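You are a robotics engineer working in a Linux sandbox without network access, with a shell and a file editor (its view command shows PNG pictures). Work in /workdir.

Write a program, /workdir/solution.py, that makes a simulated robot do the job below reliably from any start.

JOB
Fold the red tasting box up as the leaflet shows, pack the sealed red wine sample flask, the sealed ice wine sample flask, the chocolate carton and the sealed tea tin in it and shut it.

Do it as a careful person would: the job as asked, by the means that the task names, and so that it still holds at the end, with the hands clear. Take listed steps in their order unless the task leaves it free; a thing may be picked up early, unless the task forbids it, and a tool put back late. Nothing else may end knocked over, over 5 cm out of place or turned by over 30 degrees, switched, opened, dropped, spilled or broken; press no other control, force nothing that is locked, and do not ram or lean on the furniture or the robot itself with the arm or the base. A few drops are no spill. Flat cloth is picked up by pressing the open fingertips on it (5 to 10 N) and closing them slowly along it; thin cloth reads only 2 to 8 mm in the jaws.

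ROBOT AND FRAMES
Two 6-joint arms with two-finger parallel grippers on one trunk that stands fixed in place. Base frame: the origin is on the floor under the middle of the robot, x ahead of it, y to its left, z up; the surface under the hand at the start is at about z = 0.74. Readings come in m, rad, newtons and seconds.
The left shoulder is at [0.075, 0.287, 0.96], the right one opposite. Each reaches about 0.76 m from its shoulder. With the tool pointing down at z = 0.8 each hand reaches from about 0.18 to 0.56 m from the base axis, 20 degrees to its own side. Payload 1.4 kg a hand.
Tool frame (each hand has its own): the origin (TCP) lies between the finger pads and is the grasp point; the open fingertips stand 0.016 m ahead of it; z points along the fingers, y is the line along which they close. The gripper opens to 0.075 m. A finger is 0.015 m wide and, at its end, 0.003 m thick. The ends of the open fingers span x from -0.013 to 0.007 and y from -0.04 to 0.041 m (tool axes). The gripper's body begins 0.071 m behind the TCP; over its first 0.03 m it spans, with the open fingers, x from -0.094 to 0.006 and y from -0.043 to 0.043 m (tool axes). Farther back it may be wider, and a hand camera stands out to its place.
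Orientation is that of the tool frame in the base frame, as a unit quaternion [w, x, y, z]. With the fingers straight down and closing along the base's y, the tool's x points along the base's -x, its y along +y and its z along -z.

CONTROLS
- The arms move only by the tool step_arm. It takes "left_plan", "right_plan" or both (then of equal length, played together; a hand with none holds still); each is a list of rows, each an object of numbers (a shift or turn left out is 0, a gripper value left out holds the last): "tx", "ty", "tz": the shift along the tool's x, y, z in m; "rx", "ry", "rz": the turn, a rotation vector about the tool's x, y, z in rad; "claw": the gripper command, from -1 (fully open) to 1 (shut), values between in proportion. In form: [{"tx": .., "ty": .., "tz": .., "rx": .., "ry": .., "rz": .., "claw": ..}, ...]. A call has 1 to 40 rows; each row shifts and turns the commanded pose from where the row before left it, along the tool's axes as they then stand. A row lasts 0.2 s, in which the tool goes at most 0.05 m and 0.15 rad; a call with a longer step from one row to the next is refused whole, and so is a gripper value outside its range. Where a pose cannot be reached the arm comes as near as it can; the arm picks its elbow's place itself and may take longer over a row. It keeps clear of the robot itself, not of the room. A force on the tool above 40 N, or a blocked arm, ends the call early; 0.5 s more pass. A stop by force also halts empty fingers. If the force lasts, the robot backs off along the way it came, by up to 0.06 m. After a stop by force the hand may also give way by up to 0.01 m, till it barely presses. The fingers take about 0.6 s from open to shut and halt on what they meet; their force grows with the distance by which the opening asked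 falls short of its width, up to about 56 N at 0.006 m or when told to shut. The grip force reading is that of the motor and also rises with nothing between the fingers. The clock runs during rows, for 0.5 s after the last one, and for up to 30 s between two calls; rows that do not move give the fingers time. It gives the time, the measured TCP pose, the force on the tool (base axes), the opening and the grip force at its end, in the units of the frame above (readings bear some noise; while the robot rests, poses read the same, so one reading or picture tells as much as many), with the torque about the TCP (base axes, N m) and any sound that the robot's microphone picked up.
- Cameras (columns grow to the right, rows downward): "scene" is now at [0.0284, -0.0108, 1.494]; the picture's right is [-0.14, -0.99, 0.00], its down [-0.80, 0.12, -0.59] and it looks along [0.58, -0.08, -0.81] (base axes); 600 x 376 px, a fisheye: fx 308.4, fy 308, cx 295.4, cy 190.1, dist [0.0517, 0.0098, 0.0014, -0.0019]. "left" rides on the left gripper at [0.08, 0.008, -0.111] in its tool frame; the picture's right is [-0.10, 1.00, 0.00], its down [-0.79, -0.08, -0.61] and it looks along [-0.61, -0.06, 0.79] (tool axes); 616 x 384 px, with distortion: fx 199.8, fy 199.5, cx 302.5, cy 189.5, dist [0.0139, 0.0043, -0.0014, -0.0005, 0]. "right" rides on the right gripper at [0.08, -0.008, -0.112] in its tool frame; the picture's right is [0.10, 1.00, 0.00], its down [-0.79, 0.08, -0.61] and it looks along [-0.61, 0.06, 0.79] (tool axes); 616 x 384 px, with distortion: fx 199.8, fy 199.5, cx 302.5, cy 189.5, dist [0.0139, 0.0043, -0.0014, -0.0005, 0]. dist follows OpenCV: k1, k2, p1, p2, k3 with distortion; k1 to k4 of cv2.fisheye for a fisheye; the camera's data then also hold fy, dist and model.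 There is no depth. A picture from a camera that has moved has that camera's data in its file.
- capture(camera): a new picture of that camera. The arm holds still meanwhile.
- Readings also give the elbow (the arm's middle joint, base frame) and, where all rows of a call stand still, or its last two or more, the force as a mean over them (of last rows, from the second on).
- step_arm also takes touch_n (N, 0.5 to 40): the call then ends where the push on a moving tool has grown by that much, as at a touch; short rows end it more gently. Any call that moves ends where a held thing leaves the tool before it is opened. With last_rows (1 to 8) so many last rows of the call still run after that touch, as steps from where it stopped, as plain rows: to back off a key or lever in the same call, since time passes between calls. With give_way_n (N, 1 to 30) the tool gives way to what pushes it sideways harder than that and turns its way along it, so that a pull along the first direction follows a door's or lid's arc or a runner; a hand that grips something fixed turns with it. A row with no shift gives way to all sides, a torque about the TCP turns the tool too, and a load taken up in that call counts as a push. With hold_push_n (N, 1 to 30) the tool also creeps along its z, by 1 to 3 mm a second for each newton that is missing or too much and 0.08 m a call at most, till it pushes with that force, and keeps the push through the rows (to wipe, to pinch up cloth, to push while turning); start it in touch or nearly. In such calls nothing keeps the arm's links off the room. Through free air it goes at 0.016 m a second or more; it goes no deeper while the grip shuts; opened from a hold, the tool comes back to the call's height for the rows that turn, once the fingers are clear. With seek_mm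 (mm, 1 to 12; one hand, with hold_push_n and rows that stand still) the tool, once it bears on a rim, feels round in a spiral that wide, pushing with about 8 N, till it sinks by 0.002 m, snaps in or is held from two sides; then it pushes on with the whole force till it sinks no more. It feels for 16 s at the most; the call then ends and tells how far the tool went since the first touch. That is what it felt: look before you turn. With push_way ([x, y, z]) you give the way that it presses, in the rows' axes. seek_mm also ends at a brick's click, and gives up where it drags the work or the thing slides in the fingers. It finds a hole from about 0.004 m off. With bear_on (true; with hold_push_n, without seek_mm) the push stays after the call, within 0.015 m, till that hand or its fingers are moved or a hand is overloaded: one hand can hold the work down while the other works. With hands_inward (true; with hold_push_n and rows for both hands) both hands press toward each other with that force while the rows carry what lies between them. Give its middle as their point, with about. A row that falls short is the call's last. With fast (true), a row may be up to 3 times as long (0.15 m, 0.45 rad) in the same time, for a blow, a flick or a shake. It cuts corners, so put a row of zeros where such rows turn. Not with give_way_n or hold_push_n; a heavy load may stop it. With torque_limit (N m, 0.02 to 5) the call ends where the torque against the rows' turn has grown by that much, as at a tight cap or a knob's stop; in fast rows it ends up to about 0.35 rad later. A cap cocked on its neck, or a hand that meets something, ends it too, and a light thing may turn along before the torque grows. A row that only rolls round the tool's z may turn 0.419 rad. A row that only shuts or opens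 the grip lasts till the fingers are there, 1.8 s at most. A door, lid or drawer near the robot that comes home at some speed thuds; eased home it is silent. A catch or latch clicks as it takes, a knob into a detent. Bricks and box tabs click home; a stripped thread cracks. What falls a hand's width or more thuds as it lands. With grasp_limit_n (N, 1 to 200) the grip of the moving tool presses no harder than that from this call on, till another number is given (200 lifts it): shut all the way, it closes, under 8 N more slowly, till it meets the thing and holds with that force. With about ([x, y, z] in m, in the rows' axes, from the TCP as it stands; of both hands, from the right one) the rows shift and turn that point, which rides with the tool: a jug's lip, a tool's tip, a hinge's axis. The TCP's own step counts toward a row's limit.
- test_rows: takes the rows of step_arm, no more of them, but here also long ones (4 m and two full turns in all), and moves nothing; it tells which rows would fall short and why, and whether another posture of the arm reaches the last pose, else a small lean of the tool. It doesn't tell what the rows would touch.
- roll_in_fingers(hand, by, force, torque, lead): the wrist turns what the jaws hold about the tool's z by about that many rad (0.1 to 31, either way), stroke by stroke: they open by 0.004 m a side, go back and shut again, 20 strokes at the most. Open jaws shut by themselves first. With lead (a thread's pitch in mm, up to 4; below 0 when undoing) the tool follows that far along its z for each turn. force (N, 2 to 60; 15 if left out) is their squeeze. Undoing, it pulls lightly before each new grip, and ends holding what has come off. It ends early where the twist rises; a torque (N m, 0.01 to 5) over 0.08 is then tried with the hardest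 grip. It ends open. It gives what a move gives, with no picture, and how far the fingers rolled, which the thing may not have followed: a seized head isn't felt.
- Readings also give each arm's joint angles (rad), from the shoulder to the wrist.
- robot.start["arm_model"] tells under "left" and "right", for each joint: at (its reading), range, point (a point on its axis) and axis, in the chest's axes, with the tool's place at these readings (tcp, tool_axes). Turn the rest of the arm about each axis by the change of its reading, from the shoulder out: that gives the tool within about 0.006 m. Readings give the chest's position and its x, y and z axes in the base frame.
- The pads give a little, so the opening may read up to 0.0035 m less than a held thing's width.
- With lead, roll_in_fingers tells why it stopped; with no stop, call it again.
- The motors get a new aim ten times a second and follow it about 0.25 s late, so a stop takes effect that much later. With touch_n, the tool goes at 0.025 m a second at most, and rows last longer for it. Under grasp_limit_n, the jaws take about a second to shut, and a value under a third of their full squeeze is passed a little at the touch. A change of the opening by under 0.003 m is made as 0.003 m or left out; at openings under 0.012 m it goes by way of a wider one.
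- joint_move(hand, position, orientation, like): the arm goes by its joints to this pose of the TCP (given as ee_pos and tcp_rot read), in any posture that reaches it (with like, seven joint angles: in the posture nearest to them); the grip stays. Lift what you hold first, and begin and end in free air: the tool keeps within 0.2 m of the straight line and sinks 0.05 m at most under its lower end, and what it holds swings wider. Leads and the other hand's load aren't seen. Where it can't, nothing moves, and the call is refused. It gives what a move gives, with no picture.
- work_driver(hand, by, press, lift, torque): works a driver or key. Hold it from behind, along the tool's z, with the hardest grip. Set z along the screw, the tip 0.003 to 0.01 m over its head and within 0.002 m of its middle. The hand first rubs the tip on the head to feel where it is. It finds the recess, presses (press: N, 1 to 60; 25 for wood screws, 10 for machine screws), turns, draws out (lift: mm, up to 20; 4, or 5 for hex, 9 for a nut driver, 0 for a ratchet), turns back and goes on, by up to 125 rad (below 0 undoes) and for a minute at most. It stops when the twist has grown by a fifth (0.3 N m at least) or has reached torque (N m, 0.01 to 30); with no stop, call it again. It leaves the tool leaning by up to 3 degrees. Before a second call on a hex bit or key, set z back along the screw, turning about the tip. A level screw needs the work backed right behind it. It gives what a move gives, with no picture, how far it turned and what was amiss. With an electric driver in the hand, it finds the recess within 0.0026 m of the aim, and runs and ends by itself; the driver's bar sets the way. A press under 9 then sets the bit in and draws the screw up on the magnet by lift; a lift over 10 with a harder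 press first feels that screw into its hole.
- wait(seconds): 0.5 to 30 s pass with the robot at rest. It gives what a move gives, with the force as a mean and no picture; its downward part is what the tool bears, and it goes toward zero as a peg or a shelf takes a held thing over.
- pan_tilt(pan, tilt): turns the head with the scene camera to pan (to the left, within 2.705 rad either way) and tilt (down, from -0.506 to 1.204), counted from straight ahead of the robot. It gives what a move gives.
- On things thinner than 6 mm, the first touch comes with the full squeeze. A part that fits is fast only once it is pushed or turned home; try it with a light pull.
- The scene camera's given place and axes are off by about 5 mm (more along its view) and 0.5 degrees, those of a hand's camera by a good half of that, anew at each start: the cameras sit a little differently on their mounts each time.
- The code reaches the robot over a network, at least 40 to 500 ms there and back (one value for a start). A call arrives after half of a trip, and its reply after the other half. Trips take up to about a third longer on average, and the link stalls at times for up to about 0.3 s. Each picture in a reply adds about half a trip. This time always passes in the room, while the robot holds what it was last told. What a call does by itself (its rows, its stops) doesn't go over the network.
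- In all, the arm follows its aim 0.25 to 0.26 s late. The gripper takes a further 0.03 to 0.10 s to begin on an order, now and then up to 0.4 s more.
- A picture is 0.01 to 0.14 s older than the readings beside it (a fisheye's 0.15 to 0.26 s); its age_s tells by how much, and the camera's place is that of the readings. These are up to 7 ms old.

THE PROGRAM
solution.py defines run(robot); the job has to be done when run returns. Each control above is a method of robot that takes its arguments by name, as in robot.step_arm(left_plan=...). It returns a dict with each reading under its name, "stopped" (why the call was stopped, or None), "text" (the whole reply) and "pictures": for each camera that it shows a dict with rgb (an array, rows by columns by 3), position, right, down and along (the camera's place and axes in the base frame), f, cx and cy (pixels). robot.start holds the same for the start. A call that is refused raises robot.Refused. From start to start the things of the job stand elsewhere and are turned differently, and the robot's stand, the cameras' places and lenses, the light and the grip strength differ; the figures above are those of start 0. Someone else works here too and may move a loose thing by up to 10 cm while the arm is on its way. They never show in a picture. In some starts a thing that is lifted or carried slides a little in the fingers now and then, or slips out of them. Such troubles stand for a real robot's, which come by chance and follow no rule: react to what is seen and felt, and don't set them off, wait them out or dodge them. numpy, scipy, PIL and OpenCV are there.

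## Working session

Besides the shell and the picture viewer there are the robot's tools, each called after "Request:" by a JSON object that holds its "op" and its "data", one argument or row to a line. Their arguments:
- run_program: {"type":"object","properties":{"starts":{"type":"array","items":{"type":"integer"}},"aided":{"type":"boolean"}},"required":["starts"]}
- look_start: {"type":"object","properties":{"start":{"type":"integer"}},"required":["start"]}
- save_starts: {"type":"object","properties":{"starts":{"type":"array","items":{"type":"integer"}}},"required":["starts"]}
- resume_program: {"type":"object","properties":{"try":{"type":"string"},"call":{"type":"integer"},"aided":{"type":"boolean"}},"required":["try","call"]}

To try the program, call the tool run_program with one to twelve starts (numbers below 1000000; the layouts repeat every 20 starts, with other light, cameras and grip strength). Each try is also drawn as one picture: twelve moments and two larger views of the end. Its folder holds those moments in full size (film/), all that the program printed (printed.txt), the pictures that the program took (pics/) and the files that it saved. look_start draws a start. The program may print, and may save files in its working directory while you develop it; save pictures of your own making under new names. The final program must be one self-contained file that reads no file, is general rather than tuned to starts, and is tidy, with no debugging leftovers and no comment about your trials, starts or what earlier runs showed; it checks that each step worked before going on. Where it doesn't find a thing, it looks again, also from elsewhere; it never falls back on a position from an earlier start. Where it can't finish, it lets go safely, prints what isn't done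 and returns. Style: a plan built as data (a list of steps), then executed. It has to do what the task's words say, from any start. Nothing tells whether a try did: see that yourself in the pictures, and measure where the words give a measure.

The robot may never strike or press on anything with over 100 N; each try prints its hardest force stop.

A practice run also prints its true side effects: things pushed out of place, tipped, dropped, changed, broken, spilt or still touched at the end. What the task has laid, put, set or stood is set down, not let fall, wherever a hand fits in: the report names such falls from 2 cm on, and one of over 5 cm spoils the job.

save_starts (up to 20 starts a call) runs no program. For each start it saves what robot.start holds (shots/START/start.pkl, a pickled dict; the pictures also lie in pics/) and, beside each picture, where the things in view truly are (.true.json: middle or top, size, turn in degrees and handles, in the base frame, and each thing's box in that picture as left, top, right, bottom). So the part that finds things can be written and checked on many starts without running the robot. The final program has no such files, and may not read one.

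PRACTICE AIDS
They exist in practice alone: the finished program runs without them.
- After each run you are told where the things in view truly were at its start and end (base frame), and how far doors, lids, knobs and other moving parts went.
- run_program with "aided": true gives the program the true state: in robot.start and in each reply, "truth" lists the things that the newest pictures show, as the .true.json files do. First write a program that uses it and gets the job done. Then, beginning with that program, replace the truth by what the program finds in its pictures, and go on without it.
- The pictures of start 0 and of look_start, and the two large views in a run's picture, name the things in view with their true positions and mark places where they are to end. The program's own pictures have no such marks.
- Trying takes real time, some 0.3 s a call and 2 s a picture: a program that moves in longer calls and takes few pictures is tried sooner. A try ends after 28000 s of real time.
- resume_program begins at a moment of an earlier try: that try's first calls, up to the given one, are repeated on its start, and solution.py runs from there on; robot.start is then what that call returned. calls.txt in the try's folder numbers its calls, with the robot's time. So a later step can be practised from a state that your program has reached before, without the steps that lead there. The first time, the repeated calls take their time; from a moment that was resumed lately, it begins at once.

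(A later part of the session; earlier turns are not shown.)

```bash
cd /workdir && wc -l src/*.py && ls dev runs | tail -100
```

```text
   77 src/a_math.py
  119 src/b_arm.py
  125 src/c_box.py
  282 src/d_see.py
  124 src/d_things.py
  213 src/e_rig.py
  180 src/f_steps.py
  309 src/g_fold.py
  143 src/h_lid.py
  111 src/i_pack.py
   99 src/z_run.py
 1782 total
mont.py
opt2d.py
pics.py
prim.py
sim2d.py
sum.sh
t.py
t10.py
t2.py
t3.py
t4.py
t5.py
t6.py
t7.py
t8.py
t9.py
tables.pkl

runs:
002_start1
003_start3
004_start3
005_start11
006_start11
007_start11
008_start11
009_start11
010_start11
011_start11
012_start11
013_start12
013_start16
013_start7
013_start8
014_start8
015_start8
016_start8
017_start8
018_start8
019_start8
020_start8
021_start8
022_start8
023_start100
023_start101
023_start104
023_start105
023_start109
023_start113
023_start114
023_start115
023_start117
023_start118
025_start8
026_start8
027_start8
028_start8
029_start8
030_start8
031_start8
032_start8
033_start8
034_start0
034_start13
034_start4
034_start8
035_start4
036_start4
037_start0
037_start13
037_start4
037_start8
038_start0
038_start13
038_start15
038_start4
039_start0
039_start14
039_start15
039_start5
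039_start6
041_start0
041_start14
041_start15
041_start5
041_start8
042_start5
043_start5
044_start5
045_start5
046_start5
047_start5
048_start0
048_start1
048_start14
048_start2
048_start3
048_start4
048_start6
048_start7
```

```bash
cd /workdir && cat src/a_math.py src/b_arm.py src/c_box.py
```

```text
"""Fold the red tasting box, pack the four samples in it and shut it.

Lengths are in mm, forces in N and angles in degrees, except for joint angles and rotation vectors (rad).
The box frame has its origin on the table under the middle of the box's floor, u toward the lid, v to the left.
"""
import re
from collections import namedtuple
from contextlib import suppress
from functools import partial

import cv2
import numpy as np
from scipy.spatial.distance import cdist
from scipy.spatial.transform import Rotation

HANDS = ('left', 'right')
SIGN = {'left': 1, 'right': -1}
OTHER = {'left': 'right', 'right': 'left'}
TABLE = 740.0
U, V, UP = np.eye(3)
MIRROR = np.diag([1.0, -1.0, 1.0])


class Failed(Exception):
    """A step that cannot be done."""


class OutOfReach(Failed):
    """A path that the arms cannot follow."""


def vec(*values):
    return np.array(values, float)


def norm(a):
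    return float(np.linalg.norm(a))


def cos(degrees):
    return np.cos(np.radians(degrees))


def sin(degrees):
    return np.sin(np.radians(degrees))


def bearing(x, y):
    return np.degrees(np.arctan2(y, x))


def matrix(rotvec):
    return cv2.Rodrigues(np.array(rotvec, float))[0]


def rotvec(R):
    return Rotation.from_matrix(R).as_rotvec()


def turn(axis, degrees):
    return matrix(np.radians(degrees) * np.asarray(axis))


def down(yaw=0, pitch=0, roll=0):
    """Tool axes. At zero the fingers point down, with the camera toward the robot; a negative pitch leans the
    hand toward its camera, a negative roll to the camera's left."""
    return turn(UP, yaw) @ turn(V, pitch) @ turn(U, roll) @ np.diag([-1.0, 1.0, -1.0])


def mirrored(hand, a):
    """A point or tool axes, given for the left hand, for this hand."""
    a = np.array(a, float)
    if hand == 'left':
        return a
    return MIRROR @ a @ MIRROR if a.ndim == 2 else MIRROR @ a


# ---------------------------------------------------------------- the arms

JOINTS = [0, 1, 3, 4, 5, 6]
TIP = 16.0
OPEN = 75.0
SHELF_X, SHELF_Z = 168, 865
STIFFNESS = 1000 * vec(75, 70, 75, 12, 11, 10)
# Spread of the errors of an arm: joint zeros, base shift and turn, sag, backlash, camera shift and turn.
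ARM_SPREAD = np.repeat([0.02, 0.05, 6, 0.015, 0.003, 0.01, 0.005, 2, 0.004], [3, 3, 3, 3, 2, 2, 2, 3, 3])


def finger_balls():
    balls = []
    for back, radius in ((3, 2), (9, 2.5), (16, 3.2), (24, 4.4), (33, 6), (44, 9), (56, 12.5), (68, 14)):
        width = 12.5 + 0.85 * back + 1.4 * max(0, back - 50)
        for x in np.linspace(6 - radius, 6 - width + radius, int(width / (1.6 * radius + 1)) + 1):
            balls.append((x, radius, -back, radius))
    return np.array(balls)


FINGER = finger_balls()
PALM = np.array([(x, y, -91, 14) for x in (-6, -31, -57, -82) for y in (-34, -11, 11, 34)]
                + [(-44, 0, -back, 30) for back in (120, 145, 170, 190)] + [(-82, 0, -115, 18)]
                + [(x, 0, -134, 7) for x in range(-10, 80, 12)] + [(88, 0, -135, 20)], float)


def clearance(one, other):
    """The gap between two arms, each given by its balls as they truly lie and as they are commanded."""
    return min((cdist(a[:, :3], b[:, :3]) - a[:, 3:] - b[:, 3]).min() for a, b in zip(one, other))


def shelf_clearance(balls):
    return (np.linalg.norm(np.maximum(balls[..., ::2] - [SHELF_X, SHELF_Z], 0), axis=-1) - balls[..., 3]).min()


class Arm:
    """Kinematics of one arm, up to the point between its fingertips."""

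    def __init__(self, model, chest):
        self.zero = np.array(model['at'])[JOINTS]
        self.limits = np.array(model['range'])[JOINTS]
        self.points = 1000 * (np.array(model['point'])[JOINTS] + chest)
        axes = np.array(model['axis'])[JOINTS]
        self.axes = axes / np.linalg.norm(axes, axis=1)[:, None]
        self.tool = Rotation.from_matrix(np.array(model['tool_axes']).T).as_matrix()
        self.tip = 1000 * (np.array(model['tcp']) + chest) + TIP * self.tool[:, 2]

    def pose(self, q):
        """The tip, the tool axes, and a point on and the direction of each joint's axis."""
        R, shift, points, axes = np.eye(3), np.zeros(3), [], []
        for point, axis, angle in zip(self.points, self.axes, q - self.zero):
            points.append(R @ point + shift)
            axes.append(R @ axis)
            step = matrix(axis * angle)
            shift = shift + R @ (point - step @ point)
            R = R @ step
        return R @ self.tip + shift, R @ self.tool, np.array(points), np.array(axes)

    def jacobian(self, q):
        tip, R, points, axes = self.pose(q)
        return tip, R, np.vstack([np.cross(axes, tip - points).T, axes.T])

    def pressing(self, q, wrench):
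        """The command under which the soft joints, held at q, press with this force and torque."""
        return q + self.jacobian(q)[2].T @ wrench / STIFFNESS

    def solve(self, tip, R, q):
        """The joint angles near q for this pose, and by how much they miss it."""
        for _ in range(40):
            at, axes, J = self.jacobian(q)
            miss = np.r_[tip - at, 200 * rotvec(R @ axes.T)]
            if norm(miss) < 0.02:
                break
            J[3:] *= 200
            step = J.T @ np.linalg.solve(J @ J.T + 10 * np.eye(6), miss)
            q = q + step * min(1, 0.4 / np.abs(step).max())
        return q, norm(miss)

    def posture(self, tip, R):
        """The joint angles for a pose with the elbow up and the wrist not flipped."""
        q = vec(0.6, 0.6, 1.7, 0.7, 1.57, 0)
        q[5] = np.radians(bearing(*(self.pose(q)[1].T @ R[:, 0])[:2])) * np.sign(self.axes[5] @ self.tool[:, 2])
        q = self.solve(tip, R, q)[0]
        q[5] = (q[5] + np.pi) % (2 * np.pi) - np.pi
        return q

    def room(self, q):
        """How far the joints are from their stops."""
        return min((q - self.limits[:, 0]).min(), (self.limits[:, 1] - q).min())

    def error_effects(self, q):
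        """The pose as read, and the shift and turn at the tip that each error of ARM_SPREAD brings."""
        tip, R, points, axes = self.pose(q)
        J = np.vstack([np.cross(axes, tip - points).T, axes.T])
        load = np.zeros(6)
        for mass, middle, last in ((1.4, points[1:3].mean(0), 1), (1.0, points[2:4].mean(0), 2),
                                   (0.8, points[4], 3), (0.7, points[5] + 40 * R[:, 2], 5)):
            load[:last + 1] -= 0.0098 * mass * np.cross(axes, middle - points)[:last + 1, 2]
        eye, nil = np.eye(3), np.zeros((3, 3))
        base = np.block([[eye, np.cross(eye, tip - points[0]).T], [nil, eye]])
        mount = np.block([[R, np.cross(R.T, R @ vec(-80, 0, 127)).T], [nil, R]])
        return tip, R, np.hstack([J, base, (J * load)[:, 1:5], (J * np.tanh(load / 0.05))[:, 3:5], mount])

    def balls(self, q, width):
        """Balls (x, y, z, radius) that fill the fingers, the hand and the arm."""
        tip, R, points, axes = self.pose(q)
        finger = FINGER + [0, width / 2, 0, 0]
        hand = np.vstack([finger, finger * [1, -1, 1, 1], PALM])
        hand[:, :3] = hand[:, :3] @ R.T + tip
        wrist = points[5] - 35.3 * R[:, 2]
        out = (points[4] - wrist) / norm(points[4] - wrist)
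        elbow = points[2] + np.cross(points[3] - points[2], axes[2]) * 0.2
        links = [(wrist + out * d, 33) for d in (45, 75)] + [((wrist + points[3]) / 2 + out * 35, 30)]
        links += [(points[3] + axes[3] * d, 36) for d in (-15, 15)] + [(points[2], 55)]
        links += [(elbow + (points[3] - elbow) * t, 34) for t in np.linspace(0.1, 0.9, 7)]
        links += [(points[1] + (points[2] - points[1]) * t, 40) for t in np.linspace(0, 0.8, 6)]
        return np.vstack([hand, [np.r_[middle, radius] for middle, radius in links]])


# ---------------------------------------------------------------- the box

CARD = 1.6
# A panel of the flat blank: what it hangs on, a point of its crease, the way out from the crease, its outline
# (which begins and ends at that crease) and those sides of the outline where further panels hang on it.
Panel = namedtuple('Panel', 'parent hinge out outline creases')


def blank():
    def both(half):
        return half + [(u, -v) for u, v in half[::-1]]

    panels = {
        'floor': (None, (0, 0), (1, 0), both([(-65, 106), (65, 106)]), (0, 1, 2)),
        'front wall': ('floor', (-65, 0), (-1, 0), both([(-65, 106), (-117, 106)]), (1,)),
        'wall top': ('front wall', (-117, 0), (-1, 0), both([(-117, 104), (-121, 104)]), (1,)),
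        'inner wall': ('wall top', (-121, 0), (-1, 0), both([(-121, 103.6), (-171.5, 100.8), (-171.5, 76),
                                                             (-173.5, 75), (-173.5, 41), (-171.5, 40)]), ()),
        'back wall': ('floor', (65, 0), (1, 0), both([(65, 106), (117, 106)]), (1,)),
        'lid': ('back wall', (117, 0), (1, 0), both([(117, 102), (238.2, 102)]), (0, 1, 2)),
        'tuck': ('lid', (238.2, 0), (1, 0), both([(238.2, 98.1), (283.2, 86)]), ())}
    for side, s in SIGN.items():
        for name, parent, hinge, out, outline, creases in (
                ('side', 'floor', (0, 106), (0, 1), [(-62.5, 106), (-62.5, 157.2), (62.5, 157.2), (62.5, 106)], (0, 2)),
                ('front ear', side + ' side', (-62.5, 130), (-1, 0),
                 [(-62.5, 157.2), (-102, 156.2), (-121.7, 146.3), (-121.7, 108), (-62.5, 108)], ()),
                ('back ear', side + ' side', (62.5, 130), (1, 0),
                 [(62.5, 157.2), (99.8, 156.1), (119.3, 146.1), (119.3, 108), (62.5, 108)], ()),
                ('wing', 'lid', (170, 102), (0, 1),
                 [(120.9, 102), (127.3, 118.2), (142.7, 132.1), (170.2, 147.1), (216.3, 147), (234.1, 102)], ())):
            panels[f'{side} {name}'] = (parent, vec(1, s) * hinge, vec(1, s) * out, vec(1, s) * outline, creases)
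    return {name: Panel(parent, vec(*hinge, 0), vec(*out, 0), np.pad(np.array(outline, float), ((0, 0), (0, 1))), creases)
            for name, (parent, hinge, out, outline, creases) in panels.items()}


PANELS = blank()
CREASES = list(PANELS)[1:]
# The angles at which each crease may be found; the lid's and the inner wall's together with those that carry them.
POSTURES = {crease: [{crease: angle} for angle in range(0, 97, 4)] for crease in CREASES}
POSTURES['lid'] = [{'back wall': back, 'lid': lid} for back in range(30, 91, 6) for lid in range(-6, 91, 6)
                   if back > 80 or back + lid < 125]
POSTURES['inner wall'] = [{'front wall': wall, 'wall top': roll, 'inner wall': roll}
                          for wall in range(36, 91, 6) for roll in range(0, 91, 6)]


def placed(angles):
    """For each panel, the turn and shift that take it from the flat blank to its place in the box frame."""
    places = {'floor': (np.eye(3), UP * CARD / 2)}
    for name in CREASES:
        panel = PANELS[name]
        R, shift = places[panel.parent]
        fold = turn(np.cross(panel.out, UP), angles.get(name, 0))
        places[name] = (R @ fold, shift + R @ (panel.hinge - fold @ panel.hinge))
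    return places


def lineage(name):
    """The creases between a panel and the floor."""
    return [name] + lineage(PANELS[name].parent) if name in CREASES else []


def bounds(outline):
    """Outward normals and offsets of the sides of an outline's convex hull."""
    hull = cv2.convexHull(outline[:, :2].astype(np.float32))[:, 0].astype(float)
    along = np.roll(hull, -1, 0) - hull
    normals = np.c_[along[:, 1], -along[:, 0]] / np.linalg.norm(along, axis=1)[:, None]
    return normals, (hull * normals).sum(1)


BOUNDS = {name: bounds(panel.outline) for name, panel in PANELS.items()}


def beyond(name, points):
    """How far points, given as on the flat blank, lie outside a panel's outline."""
    normals, offsets = BOUNDS[name]
    return (points[:, :2] @ normals.T - offsets).max(1)


def card_clearance(angles, balls):
    """The gap between the card and some balls."""
    gaps = []
    for name, (R, shift) in placed(angles).items():
        flat = (balls[:, :3] - shift) @ R
        gaps.append(np.hypot(np.maximum(beyond(name, flat), 0), flat[:, 2]) - balls[:, 3])
    return np.min(gaps)


def rim_samples(spacing=4):
    """Points along the panels' outlines: panel, place, outward direction and whether the card is cut there."""
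    samples = []
    for index, panel in enumerate(PANELS.values()):
        ends = np.roll(panel.outline, -1, 0)
        sense = np.sign(np.cross(panel.outline, ends)[:, 2].sum())
        for side, (a, b) in enumerate(zip(panel.outline, ends)):
            count = int(norm(b - a) / spacing - 0.5)
            cut = side not in panel.creases and side < len(ends) - 1
            samples += [(index, a + (b - a) * (k + 1) / (count + 1), sense * np.cross(b - a, UP) / norm(b - a), cut)
                        for k in range(count)]
    return [np.array(column) for column in zip(*samples)]


def face_samples(spacing=14):
    """Points spread over the panels: panel and place."""
    grid = np.mgrid[-175:290:spacing, -154:160:spacing, 0:1].reshape(3, -1).T.astype(float)
    inside = [grid[beyond(name, grid) < 0] for name in PANELS]
    return np.repeat(np.arange(len(inside)), [len(part) for part in inside]), np.vstack(inside)


RIM_PANEL, RIM, RIM_OUT, RIM_CUT = rim_samples()
FACE_PANEL, FACE = face_samples()
SPACE = np.mgrid[-180:290:17, -160:161:20, 0:200:19].reshape(3, -1).T.astype(float)
MOVED_BY = np.array([[crease in lineage(name) for crease in CREASES] for name in PANELS])


def first_hit(places, eye, targets):
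    """Where rays from the eye first meet the card, in parts of the way to their targets (infinite if never)."""
    first = np.full(len(targets), np.inf)
    for name, (R, shift) in places.items():
        start, rays = (eye - shift) @ R, (targets - eye) @ R
        part = -start[2] / np.where(np.abs(rays[:, 2]) < 1e-9, 1e-9, rays[:, 2])
        hit = (part > 0) & (beyond(name, start + part[:, None] * rays) < 0.5)
        first = np.where(hit, np.minimum(first, part), first)
    return first
```

```bash
cd /workdir && cat src/e_rig.py src/f_steps.py
```

```text
# ---------------------------------------------------------------- moving

# Where the fingertips are to be in the base frame, the grip's width (None: as it is), and the force and torque
# with which they are to press there.
Aim = namedtuple('Aim', 'tip R width wrench')
NO_PUSH = np.zeros(6)


def blend(a, b, part):
    return Aim(a.tip + (b.tip - a.tip) * part, a.R @ matrix(rotvec(a.R.T @ b.R) * part),
               a.width + (b.width - a.width) * part, a.wrench + (b.wrench - a.wrench) * part)


def as_steps(command, rows):
    """Aims and their commands as rows of step_arm, each a step from the command before."""
    for aim, (tip, R) in rows:
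        (last_tip, last_R), command = command, (tip, R)
        shift = (tip - last_tip - TIP * (R - last_R)[:, 2]) @ last_R / 1000
        values = [*shift, *rotvec(last_R.T @ R), np.clip(1 - 2 * aim.width / OPEN, -1, 1)]
        yield dict(zip(('tx', 'ty', 'tz', 'rx', 'ry', 'rz', 'claw'), map(float, values)))


class Rig:
    """The robot, with what is known of its errors and of the box."""

    def __init__(self, robot):
        self.robot, self.reply = robot, robot.start
        self.arms = {h: Arm(robot.start['arm_model'][h], np.array(robot.start['chest position'])) for h in HANDS}
        self.belief = Belief(self.arms)
        self.bias = {h: np.zeros(6) for h in HANDS}
        self.command = {h: self.read(h) for h in HANDS}
        self.aim = {h: Aim(*self.tool(h), self.width(h), NO_PUSH) for h in HANDS}
        self.spots, self.course, self.clicks, self.load = {}, [], 0, {}

    def call(self, control, **arguments):
        reply = getattr(self.robot, control)(**arguments)
        if 'left_ee_pos' in reply:
            self.reply = reply
        self.clicks += (reply.get('heard') or '').count('click')
        return reply

    def read(self, hand):
        w, x, y, z = self.reply[hand + '_tcp_rot']
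        R = Rotation.from_quat([x, y, z, w]).as_matrix()
        return 1000 * np.array(self.reply[hand + '_ee_pos']) + TIP * R[:, 2], R

    def q(self, hand):
        return self.arms[hand].solve(*self.read(hand), np.array(self.reply[hand + '_joint angles'])[JOINTS])[0]

    def width(self, hand):
        return 1000 * self.reply[hand + '_gripper_width']

    def tool(self, hand):
        return self.belief.tool(hand, self.q(hand))

    def at(self, hand, point=(0, 0, 0)):
        """Where a point of the tool, given from the tip, truly is in the box frame."""
        tip, R = self.tool(hand)
        return self.belief.in_box(tip + R @ point)

    def pose(self, place, R, width=None, point=(0, 0, 0), force=(0, 0, 0)):
        """The Aim that puts a point of the tool at a place and presses there, all given in the box frame."""
        origin, axes = self.belief.box
        lever, force = axes @ R @ point, axes @ force
        return Aim(origin + axes @ place - lever, axes @ R, width, np.r_[force, np.cross(lever, force)])

    def stance(self, hand, q, aim):
        """The joints' command for an aim that they reach at q, and the arm's balls, both true and as commanded."""
        arm, width = self.arms[hand], aim.width or 0
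        command = arm.pressing(q, aim.wrench) + self.bias[hand]
        return command, np.array([self.belief.balls(hand, q, width), arm.balls(command, width)])

    def route(self, paths, step, swing):
        """Cut the hands' paths into rows. Gives each hand's aims and commands, row by row."""
        aims, q = dict(self.aim), {h: self.q(h) for h in HANDS}
        balls = {h: self.stance(h, q[h], aims[h])[1] for h in HANDS}
        least_gap = min(5, clearance(*balls.values()) - 3)
        rows = {h: [] for h in paths}
        for k in range(max(map(len, paths.values()))):
            goals = {h: path[min(k, len(path) - 1)] for h, path in paths.items()}
            goals = {h: g._replace(width=aims[h].width) if g.width is None else g for h, g in goals.items()}
            count = int(np.ceil(max(max(norm(g.tip - aims[h].tip) / step, norm(rotvec(aims[h].R.T @ g.R)) / swing,
                                        norm((g.wrench - aims[h].wrench)[:3]) / 2.5, 1) for h, g in goals.items())))
            for i in range(count):
                for h, goal in goals.items():
                    aim, arm = blend(aims[h], goal, (i + 1) / count), self.arms[h]
                    q[h], miss = self.belief.joints(h, aim.tip, aim.R, q[h])
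                    command, balls[h] = self.stance(h, q[h], aim)
                    if miss > 1 or arm.room(command) < 0.012 or shelf_clearance(balls[h]) < 1:
                        raise OutOfReach(f'the {h} hand cannot reach {self.belief.in_box(aim.tip).round()}')
                    rows[h].append((aim, arm.pose(command)[:2]))
                if clearance(*balls.values()) < least_gap:
                    raise OutOfReach('the hands would meet')
            aims.update(goals)
        return rows

    def go(self, paths, step=30, swing=0.11, slips=2, **options):
        """Take each hand through its list of aims, both in step, by at most step (mm) and swing (rad) a row.
        It goes on after a few stops for card that slides out from between the fingers."""
        rows = self.route(paths, step, swing)
        while any(rows.values()):
            plans = {h + '_plan': list(as_steps(self.command[h], rows[h][:40])) for h in rows}
            reply = self.call('step_arm', **plans, **options)
            cut = re.search(r'(?:stopped in|out of reach.*?) row (\d+)', reply['text'])
            done = int(cut[1]) if cut else 40
            for h in rows:
                (self.aim[h], self.command[h]), rows[h] = rows[h][:done][-1], rows[h][done:]
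            if reply['stopped']:
                remainder = {h: [self.aim[h]] + [aim for aim, _ in rows.get(h, [])] for h in HANDS}
                for h in HANDS:
                    self.start_anew(h)
                if slips and not self.load and 'left the tool' in reply['stopped']:
                    return self.go(remainder, step + 1, swing + 0.005, slips - 1, **options)
            if reply['stopped'] or 'out of reach' in reply['text']:
                raise Failed(f"a move was cut short ({reply['stopped'] or 'out of reach'})")

    def start_anew(self, hand):
        """The robot has taken the hand's present pose for its command."""
        self.command[hand], self.aim[hand] = self.read(hand), Aim(*self.tool(hand), self.aim[hand].width, NO_PUSH)

    def pin(self, hand):
        """Give the robot the hand's command outright, in case a row that fell short has left it elsewhere."""
        tip, R = self.command[hand]
        self.call('joint_move', hand=hand, position=list((tip - TIP * R[:, 2]) / 1000),
                  orientation=list(np.roll(Rotation.from_matrix(R).as_quat(), 1)), like=self.reply[hand + '_joint angles'])

    def settle(self, *hands, within=1.5, tries=2):
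        """Work off what sag and friction leave between free hands and their aims."""
        for _ in range(tries):
            off = [h for h in hands if norm(self.tool(h)[0] - self.aim[h].tip) > within]
            if not off:
                return
            for h in off:
                q = self.q(h)
                wanted = self.belief.joints(h, self.aim[h].tip, self.aim[h].R, q)[0]
                self.bias[h] = np.clip(self.bias[h] + 0.8 * (wanted - q), -0.04, 0.04)
            self.go({h: [self.aim[h]] for h in off})

    def wait(self, seconds):
        self.call('wait', seconds=seconds)

    def shoot(self, camera):
        picture = self.call('capture', camera=camera)['pictures'][camera]
        return Shot(camera, picture, {h: self.q(h) for h in HANDS}, {h: self.width(h) for h in HANDS})

    def learn(self, shot, radius=8):
        """Update the belief by a shot; the aims follow, so that the hands stay where they are."""
        q = {h: self.belief.joints(h, aim.tip, aim.R, self.q(h))[0] for h, aim in self.aim.items()}
        counts = self.belief.update(shot, radius)
        self.aim = {h: Aim(*self.belief.tool(h, q[h]), aim.width, aim.wrench) for h, aim in self.aim.items()}
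        return counts

    def look(self, camera, radius=8):
        return self.learn(self.shoot(camera), radius)

    def check(self, hand, shift=3):
        """Take a fresh look at the box, which may have slid, with this hand's camera or else another."""
        self.belief.loosen(shift)
        if not any(self.look(camera, 10) for camera in (hand, OTHER[hand], 'scene')):
            raise Failed('the box is not where it was')

    def posture(self, hand, aim):
        """The joint readings for an aim, the arm's balls there, and how freely it gets there (below 0: not at all)."""
        q, miss = self.belief.joints(hand, aim.tip, aim.R, self.arms[hand].posture(aim.tip, aim.R))
        balls = self.stance(hand, q, aim)[1]
        gap = min(shelf_clearance(balls), (balls[0, 2 * len(FINGER):] @ [0, 0, 1, -1]).min() - TABLE - 4)
        return q, balls, -miss if miss > 1 else min(300 * (self.arms[hand].room(q) - 0.05), 2 * gap - 8, 100 * (q[2] - 0.4))

    def lifted(self, hand, aim, height):
        """An aim without its push and at least this high over the table, leaning if only that gets it there."""
        aim = aim._replace(tip=vec(*aim.tip[:2], max(aim.tip[2], TABLE + height)), wrench=NO_PUSH)
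        axis = np.cross(aim.tip - self.arms[hand].points[0], UP)
        leaning = (aim._replace(R=turn(axis / norm(axis), lean) @ aim.R) for lean in range(0, 31, 5))
        return next((a for a in leaning if self.posture(hand, a)[2] > 0), aim)

    def card_gap(self, hand, aim):
        """The gap between the card and a hand there, with the sample that it may hold."""
        load = [np.r_[aim.tip + turn(UP, angle) @ U * 35, 9] for angle in range(0, 360, 45) if hand in self.load]
        return card_clearance(self.belief.angles, self.belief.in_box([*self.posture(hand, aim)[1][0], *load]))

    def over(self, hand, goal, height, start=None):
        """A path up to this height, or as much higher as the card needs, across as the joints take it, and down."""
        for level in range(height, 251, 30):
            ends = [self.lifted(hand, aim, level) for aim in (start or self.aim[hand], goal)]
            a, b = (self.posture(hand, aim)[0] for aim in ends)
            across = [self.lifted(hand, Aim(*self.belief.tool(hand, a + (b - a) * k / 9), goal.width, NO_PUSH), level - 10)
                      for k in range(1, 9)]
            if all(self.card_gap(hand, aim) > 14 for aim in across):
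                break
        return [ends[0], across[2], across[5], ends[1], goal]

    def travel(self, goals, height=85):
        """Take the hands over the work to their goals: together, one after the other, or by way of their rests."""
        paths = {h: self.over(h, goal, height) for h, goal in goals.items()}
        choices = [paths] + [{h: path if h == first else path[:1] * 3 + path for h, path in paths.items()} for first in goals]
        away = {h: self.over(h, rest(h), height) for h in goals}
        back = {h: self.over(h, goal, height, rest(h))[1:] for h, goal in goals.items()}
        for last in goals:
            choices.append({h: away[h] + away[h][-1:] * 3 + back[h] if h == last else path[:1] * 4 + path
                            for h, path in paths.items()})
        for choice in choices:
            try:
                return self.go(choice, step=40, swing=0.135)
            except OutOfReach as error:
                reason = error
        raise reason


def rest(hand):
    """Where a hand waits, out of the other one's way and out of the head camera's view of the box."""
    return Aim(vec(300, 430 * SIGN[hand], 930), down(-30 * SIGN[hand], -10), None, NO_PUSH)


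# ---------------------------------------------------------------- getting ready

# Poses of the left hand (ahead of the box, to its side, height, yaw, pitch, roll) from which it looks at the blank.
LOOKOUTS = [(20, 170, 130, -45, -15, 0), (-30, 130, 70, 20, -25, 0), (90, 130, 60, -10, -5, -25),
            (30, 170, 60, -10, -15, 15), (20, 110, 60, -60, -35, 0), (-40, 140, 60, -90, -5, 20),
            (20, 140, 60, -100, -10, -12), (40, 140, 70, -135, -10, 15), (0, 150, 90, -60, -15, 0)]


def park(rig, *hands, height=130):
    rig.travel({h: rest(h) for h in hands or HANDS}, height)


def calibrate(rig):
    """Find the blank, and learn from its outline where the hands truly are."""
    park(rig)
    rig.call('pan_tilt', pan=0, tilt=1.05)
    rig.wait(0.5)
    belief, shot = rig.belief, rig.shoot('scene')
    belief.assume(belief.PLACE, (400, 0, 0), 10)
    belief.search(shot, 240, range(-180, 180, 3))
    if not belief.update(shot, 8):
        raise Failed('the flat box is not to be seen')
    origin = np.clip(belief.box[0], (350, -70, TABLE), (400, 70, TABLE))
    fits = dict.fromkeys(HANDS, 0)
    for *place, yaw, pitch, roll in LOOKOUTS:
        try:
            rig.go({h: [Aim(origin + mirrored(h, place), mirrored(h, down(yaw, pitch, roll)), 0, NO_PUSH)] * 3
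                    for h in HANDS}, swing=0.13)
        except OutOfReach:
            continue
        for h in HANDS:
            fits[h] += bool(rig.look(h, 28))
    if min(fits.values()) < 5:
        raise Failed("the hands' cameras do not make out the flat box")
    belief.table, belief.leaflet = survey_table(belief, shot)


def sight(rig, name, shot, near, span, lift=0, yaws=ALL_YAWS):
    """Look for a sample in a shot. If it is there, note the x and y of its body and the way its cap points."""
    item = ITEMS[name]
    spot, score = find_item(rig.belief, shot, item, near, span, lift, yaws)
    rig.say('sight', name[:4], shot.camera, rig.belief.in_box(spot)[:2].round(), spot[2], round(score, 2), round(cap_evidence(rig.belief, shot, item, spot, lift), 2) if item.flask else '')  # dev
    rig.spots.pop(name, None)
    if score > 0.4:
        rig.spots[name] = spot + 180 * UP * (item.flask and cap_evidence(rig.belief, shot, item, spot, lift) < 0)
    return name in rig.spots


def middle(item, spot):
    """The middle of a sample, cap included, on the table."""
    return vec(*spot[:2], TABLE) + turn(UP, spot[2]) @ U * item.flask * CAP / 2


def footprint(item, spot):
    """Points round a sample, cap included, on the table."""
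    half = vec(item.length + item.flask * CAP, item.width, 0) / 2 - item.corner * (U + V)
    rays = np.array([turn(UP, angle) @ U for angle in range(10, 360, 20)])
    return middle(item, spot) + (np.sign(rays) * half + item.corner * rays) @ turn(UP, spot[2]).T


def recognise(rig, shots, creases):
    """Fit the box to some shots, the head camera's first, whatever the angles of these creases were thought to be.
    Where it does not fit, search the table for it."""
    belief = rig.belief

    def revise():
        return any([belief.revise(shots, POSTURES[crease]) for crease in creases])

    def fit():
        return 2 * sum(bool(rig.learn(shot, 10)) for shot in shots) > len(shots)

    belief.loosen(4)
    for crease in {c for name in creases for c in lineage(name)}:
        belief.expect(crease, belief.angles[crease], 7 if crease in creases else 4)
    rig.measured(creases)  # dev
    x, P = belief.x.copy(), belief.P.copy()
    for searches in range(3):
        for k in range(searches):
            rig.say('FAILED fit: searching')  # dev
            if k:
                revise()
            belief.search(shots[0], 140, range(-90, 91, 3))
        revise()
        if fit() and (not revise() or fit()):
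            rig.cheat()  # dev
            rig.tell(','.join(creases))  # dev
            return
        belief.x, belief.P = x.copy(), P.copy()
    raise Failed('the box does not look as it should')


def survey(rig, creases=()):
    """Take the hands out of the way and find the box again with the head camera. Gives the shot."""
    park(rig)
    shot = rig.shoot('scene')
    recognise(rig, [shot], creases)
    return shot


def measure(rig, creases):
    """Look at the box with all cameras, for the angles of some creases."""
    origin = np.clip(rig.belief.box[0], (330, -100, TABLE), (420, 100, TABLE))
    rig.travel({h: Aim(origin + mirrored(h, (-30, 185, 100)), mirrored(h, down(-10)), 0, NO_PUSH) for h in HANDS}, 100)
    recognise(rig, [rig.shoot(camera) for camera in ('scene', *HANDS)], creases)


def locate(rig, name, shot):
    """Find a sample in a shot of the head camera, or else with its hand's camera from a few places over the table."""
    hand, origin = ITEMS[name].hand, rig.belief.box[0]
    if sight(rig, name, shot, (430, origin[1] + 200 * SIGN[hand]), 330):
        return
    for x, y in ((320, 0), (300, 240), (480, 240), (480, 0), (380, 400)):
        above = vec(x, origin[1] + y * SIGN[hand], TABLE)
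        rig.travel({hand: rig.lifted(hand, Aim(above, down(), OPEN, NO_PUSH), 150)})
        if sight(rig, name, rig.shoot(hand), above - 40 * U, 150):
            return
    raise Failed(f'the {name} is nowhere to be seen')


def locate_all(rig):
    shot = survey(rig)
    for name in ITEMS:
        locate(rig, name, shot)


# ---------------------------------------------------------------- making room

# Where the box is best folded (x, y, yaw), and what it and the fingers then take up of the table, in the box frame.
BENCH, MIDDLE = vec(375, 0, 0), vec(340, 0, 0)
ELBOW_ROOM = bounds(np.array([(u, s * v) for u, v in ((-190, 165), (-20, 185), (50, 185), (220, 158), (292, 105))
                              for s in (1, -1)]))


def relative(place, points):
    """Points of the base frame in the frame of a box at this place."""
    return (points - vec(*place[:2], TABLE)) @ turn(UP, place[2])


def sweep_gaps(course, points):
    """The gaps between some points and the flat blank, all along a course."""
    places = np.vstack([np.linspace(a, b, 6) for a, b in zip(course, course[1:])])
    return np.array([min(beyond(name, relative(place, points)).min() for name in PANELS) for place in places])


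def leaflet_gap(rig, place):
    """The gap between the leaflet and the flat blank at a place."""
    return away_from(rig.belief.leaflet, RIM[::3] @ turn(UP, place[2]).T + place).min()


def choose_bench(rig):
    """Choose where to fold the box and by what course to slide it there, clear of the leaflet and the flasks."""
    flasks = np.vstack([footprint(item, rig.spots[name]) for name, item in ITEMS.items() if item.flask])

    def cost(place):
        crowding = max(0, 12 - leaflet_gap(rig, place)) + max(0, -away_from(ELBOW_ROOM, relative(place, flasks)).min())
        return norm((place - BENCH) / [25, 70, 7]) ** 2 + crowding

    start = rig.belief.place
    bench = min(BENCH + np.mgrid[-40:21:5, -120:41:5, -9:10:3].reshape(3, -1).T, key=cost)

    def course(detour):
        return [start, (start + bench) / 2 + detour, bench]

    def ease(detour):
        return (np.minimum(sweep_gaps(course(detour), flasks), 6).sum() + 5 * min(leaflet_gap(rig, course(detour)[1]), 10)
                - norm(detour) / 10)

    rig.course = course(max(np.mgrid[-30:31:15, -60:1:15, 0:1].reshape(3, -1).T, key=ease))
    rig.say('course', *np.round(rig.course), 'cost', round(cost(bench), 1), 'gaps', sweep_gaps(rig.course, flasks).round()[[0, 2, 5, 8, 11]], round(leaflet_gap(rig, bench)))  # dev


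def room_beside(rig, points):
    """How far points lie from where the blank will slide and be folded."""
    return min(sweep_gaps(rig.course, points).min() - 10, away_from(ELBOW_ROOM, relative(rig.course[-1], points)).min())


def is_at(rig, place):
    return (np.abs(rig.belief.place - place) < [9, 7, 3]).all()
```

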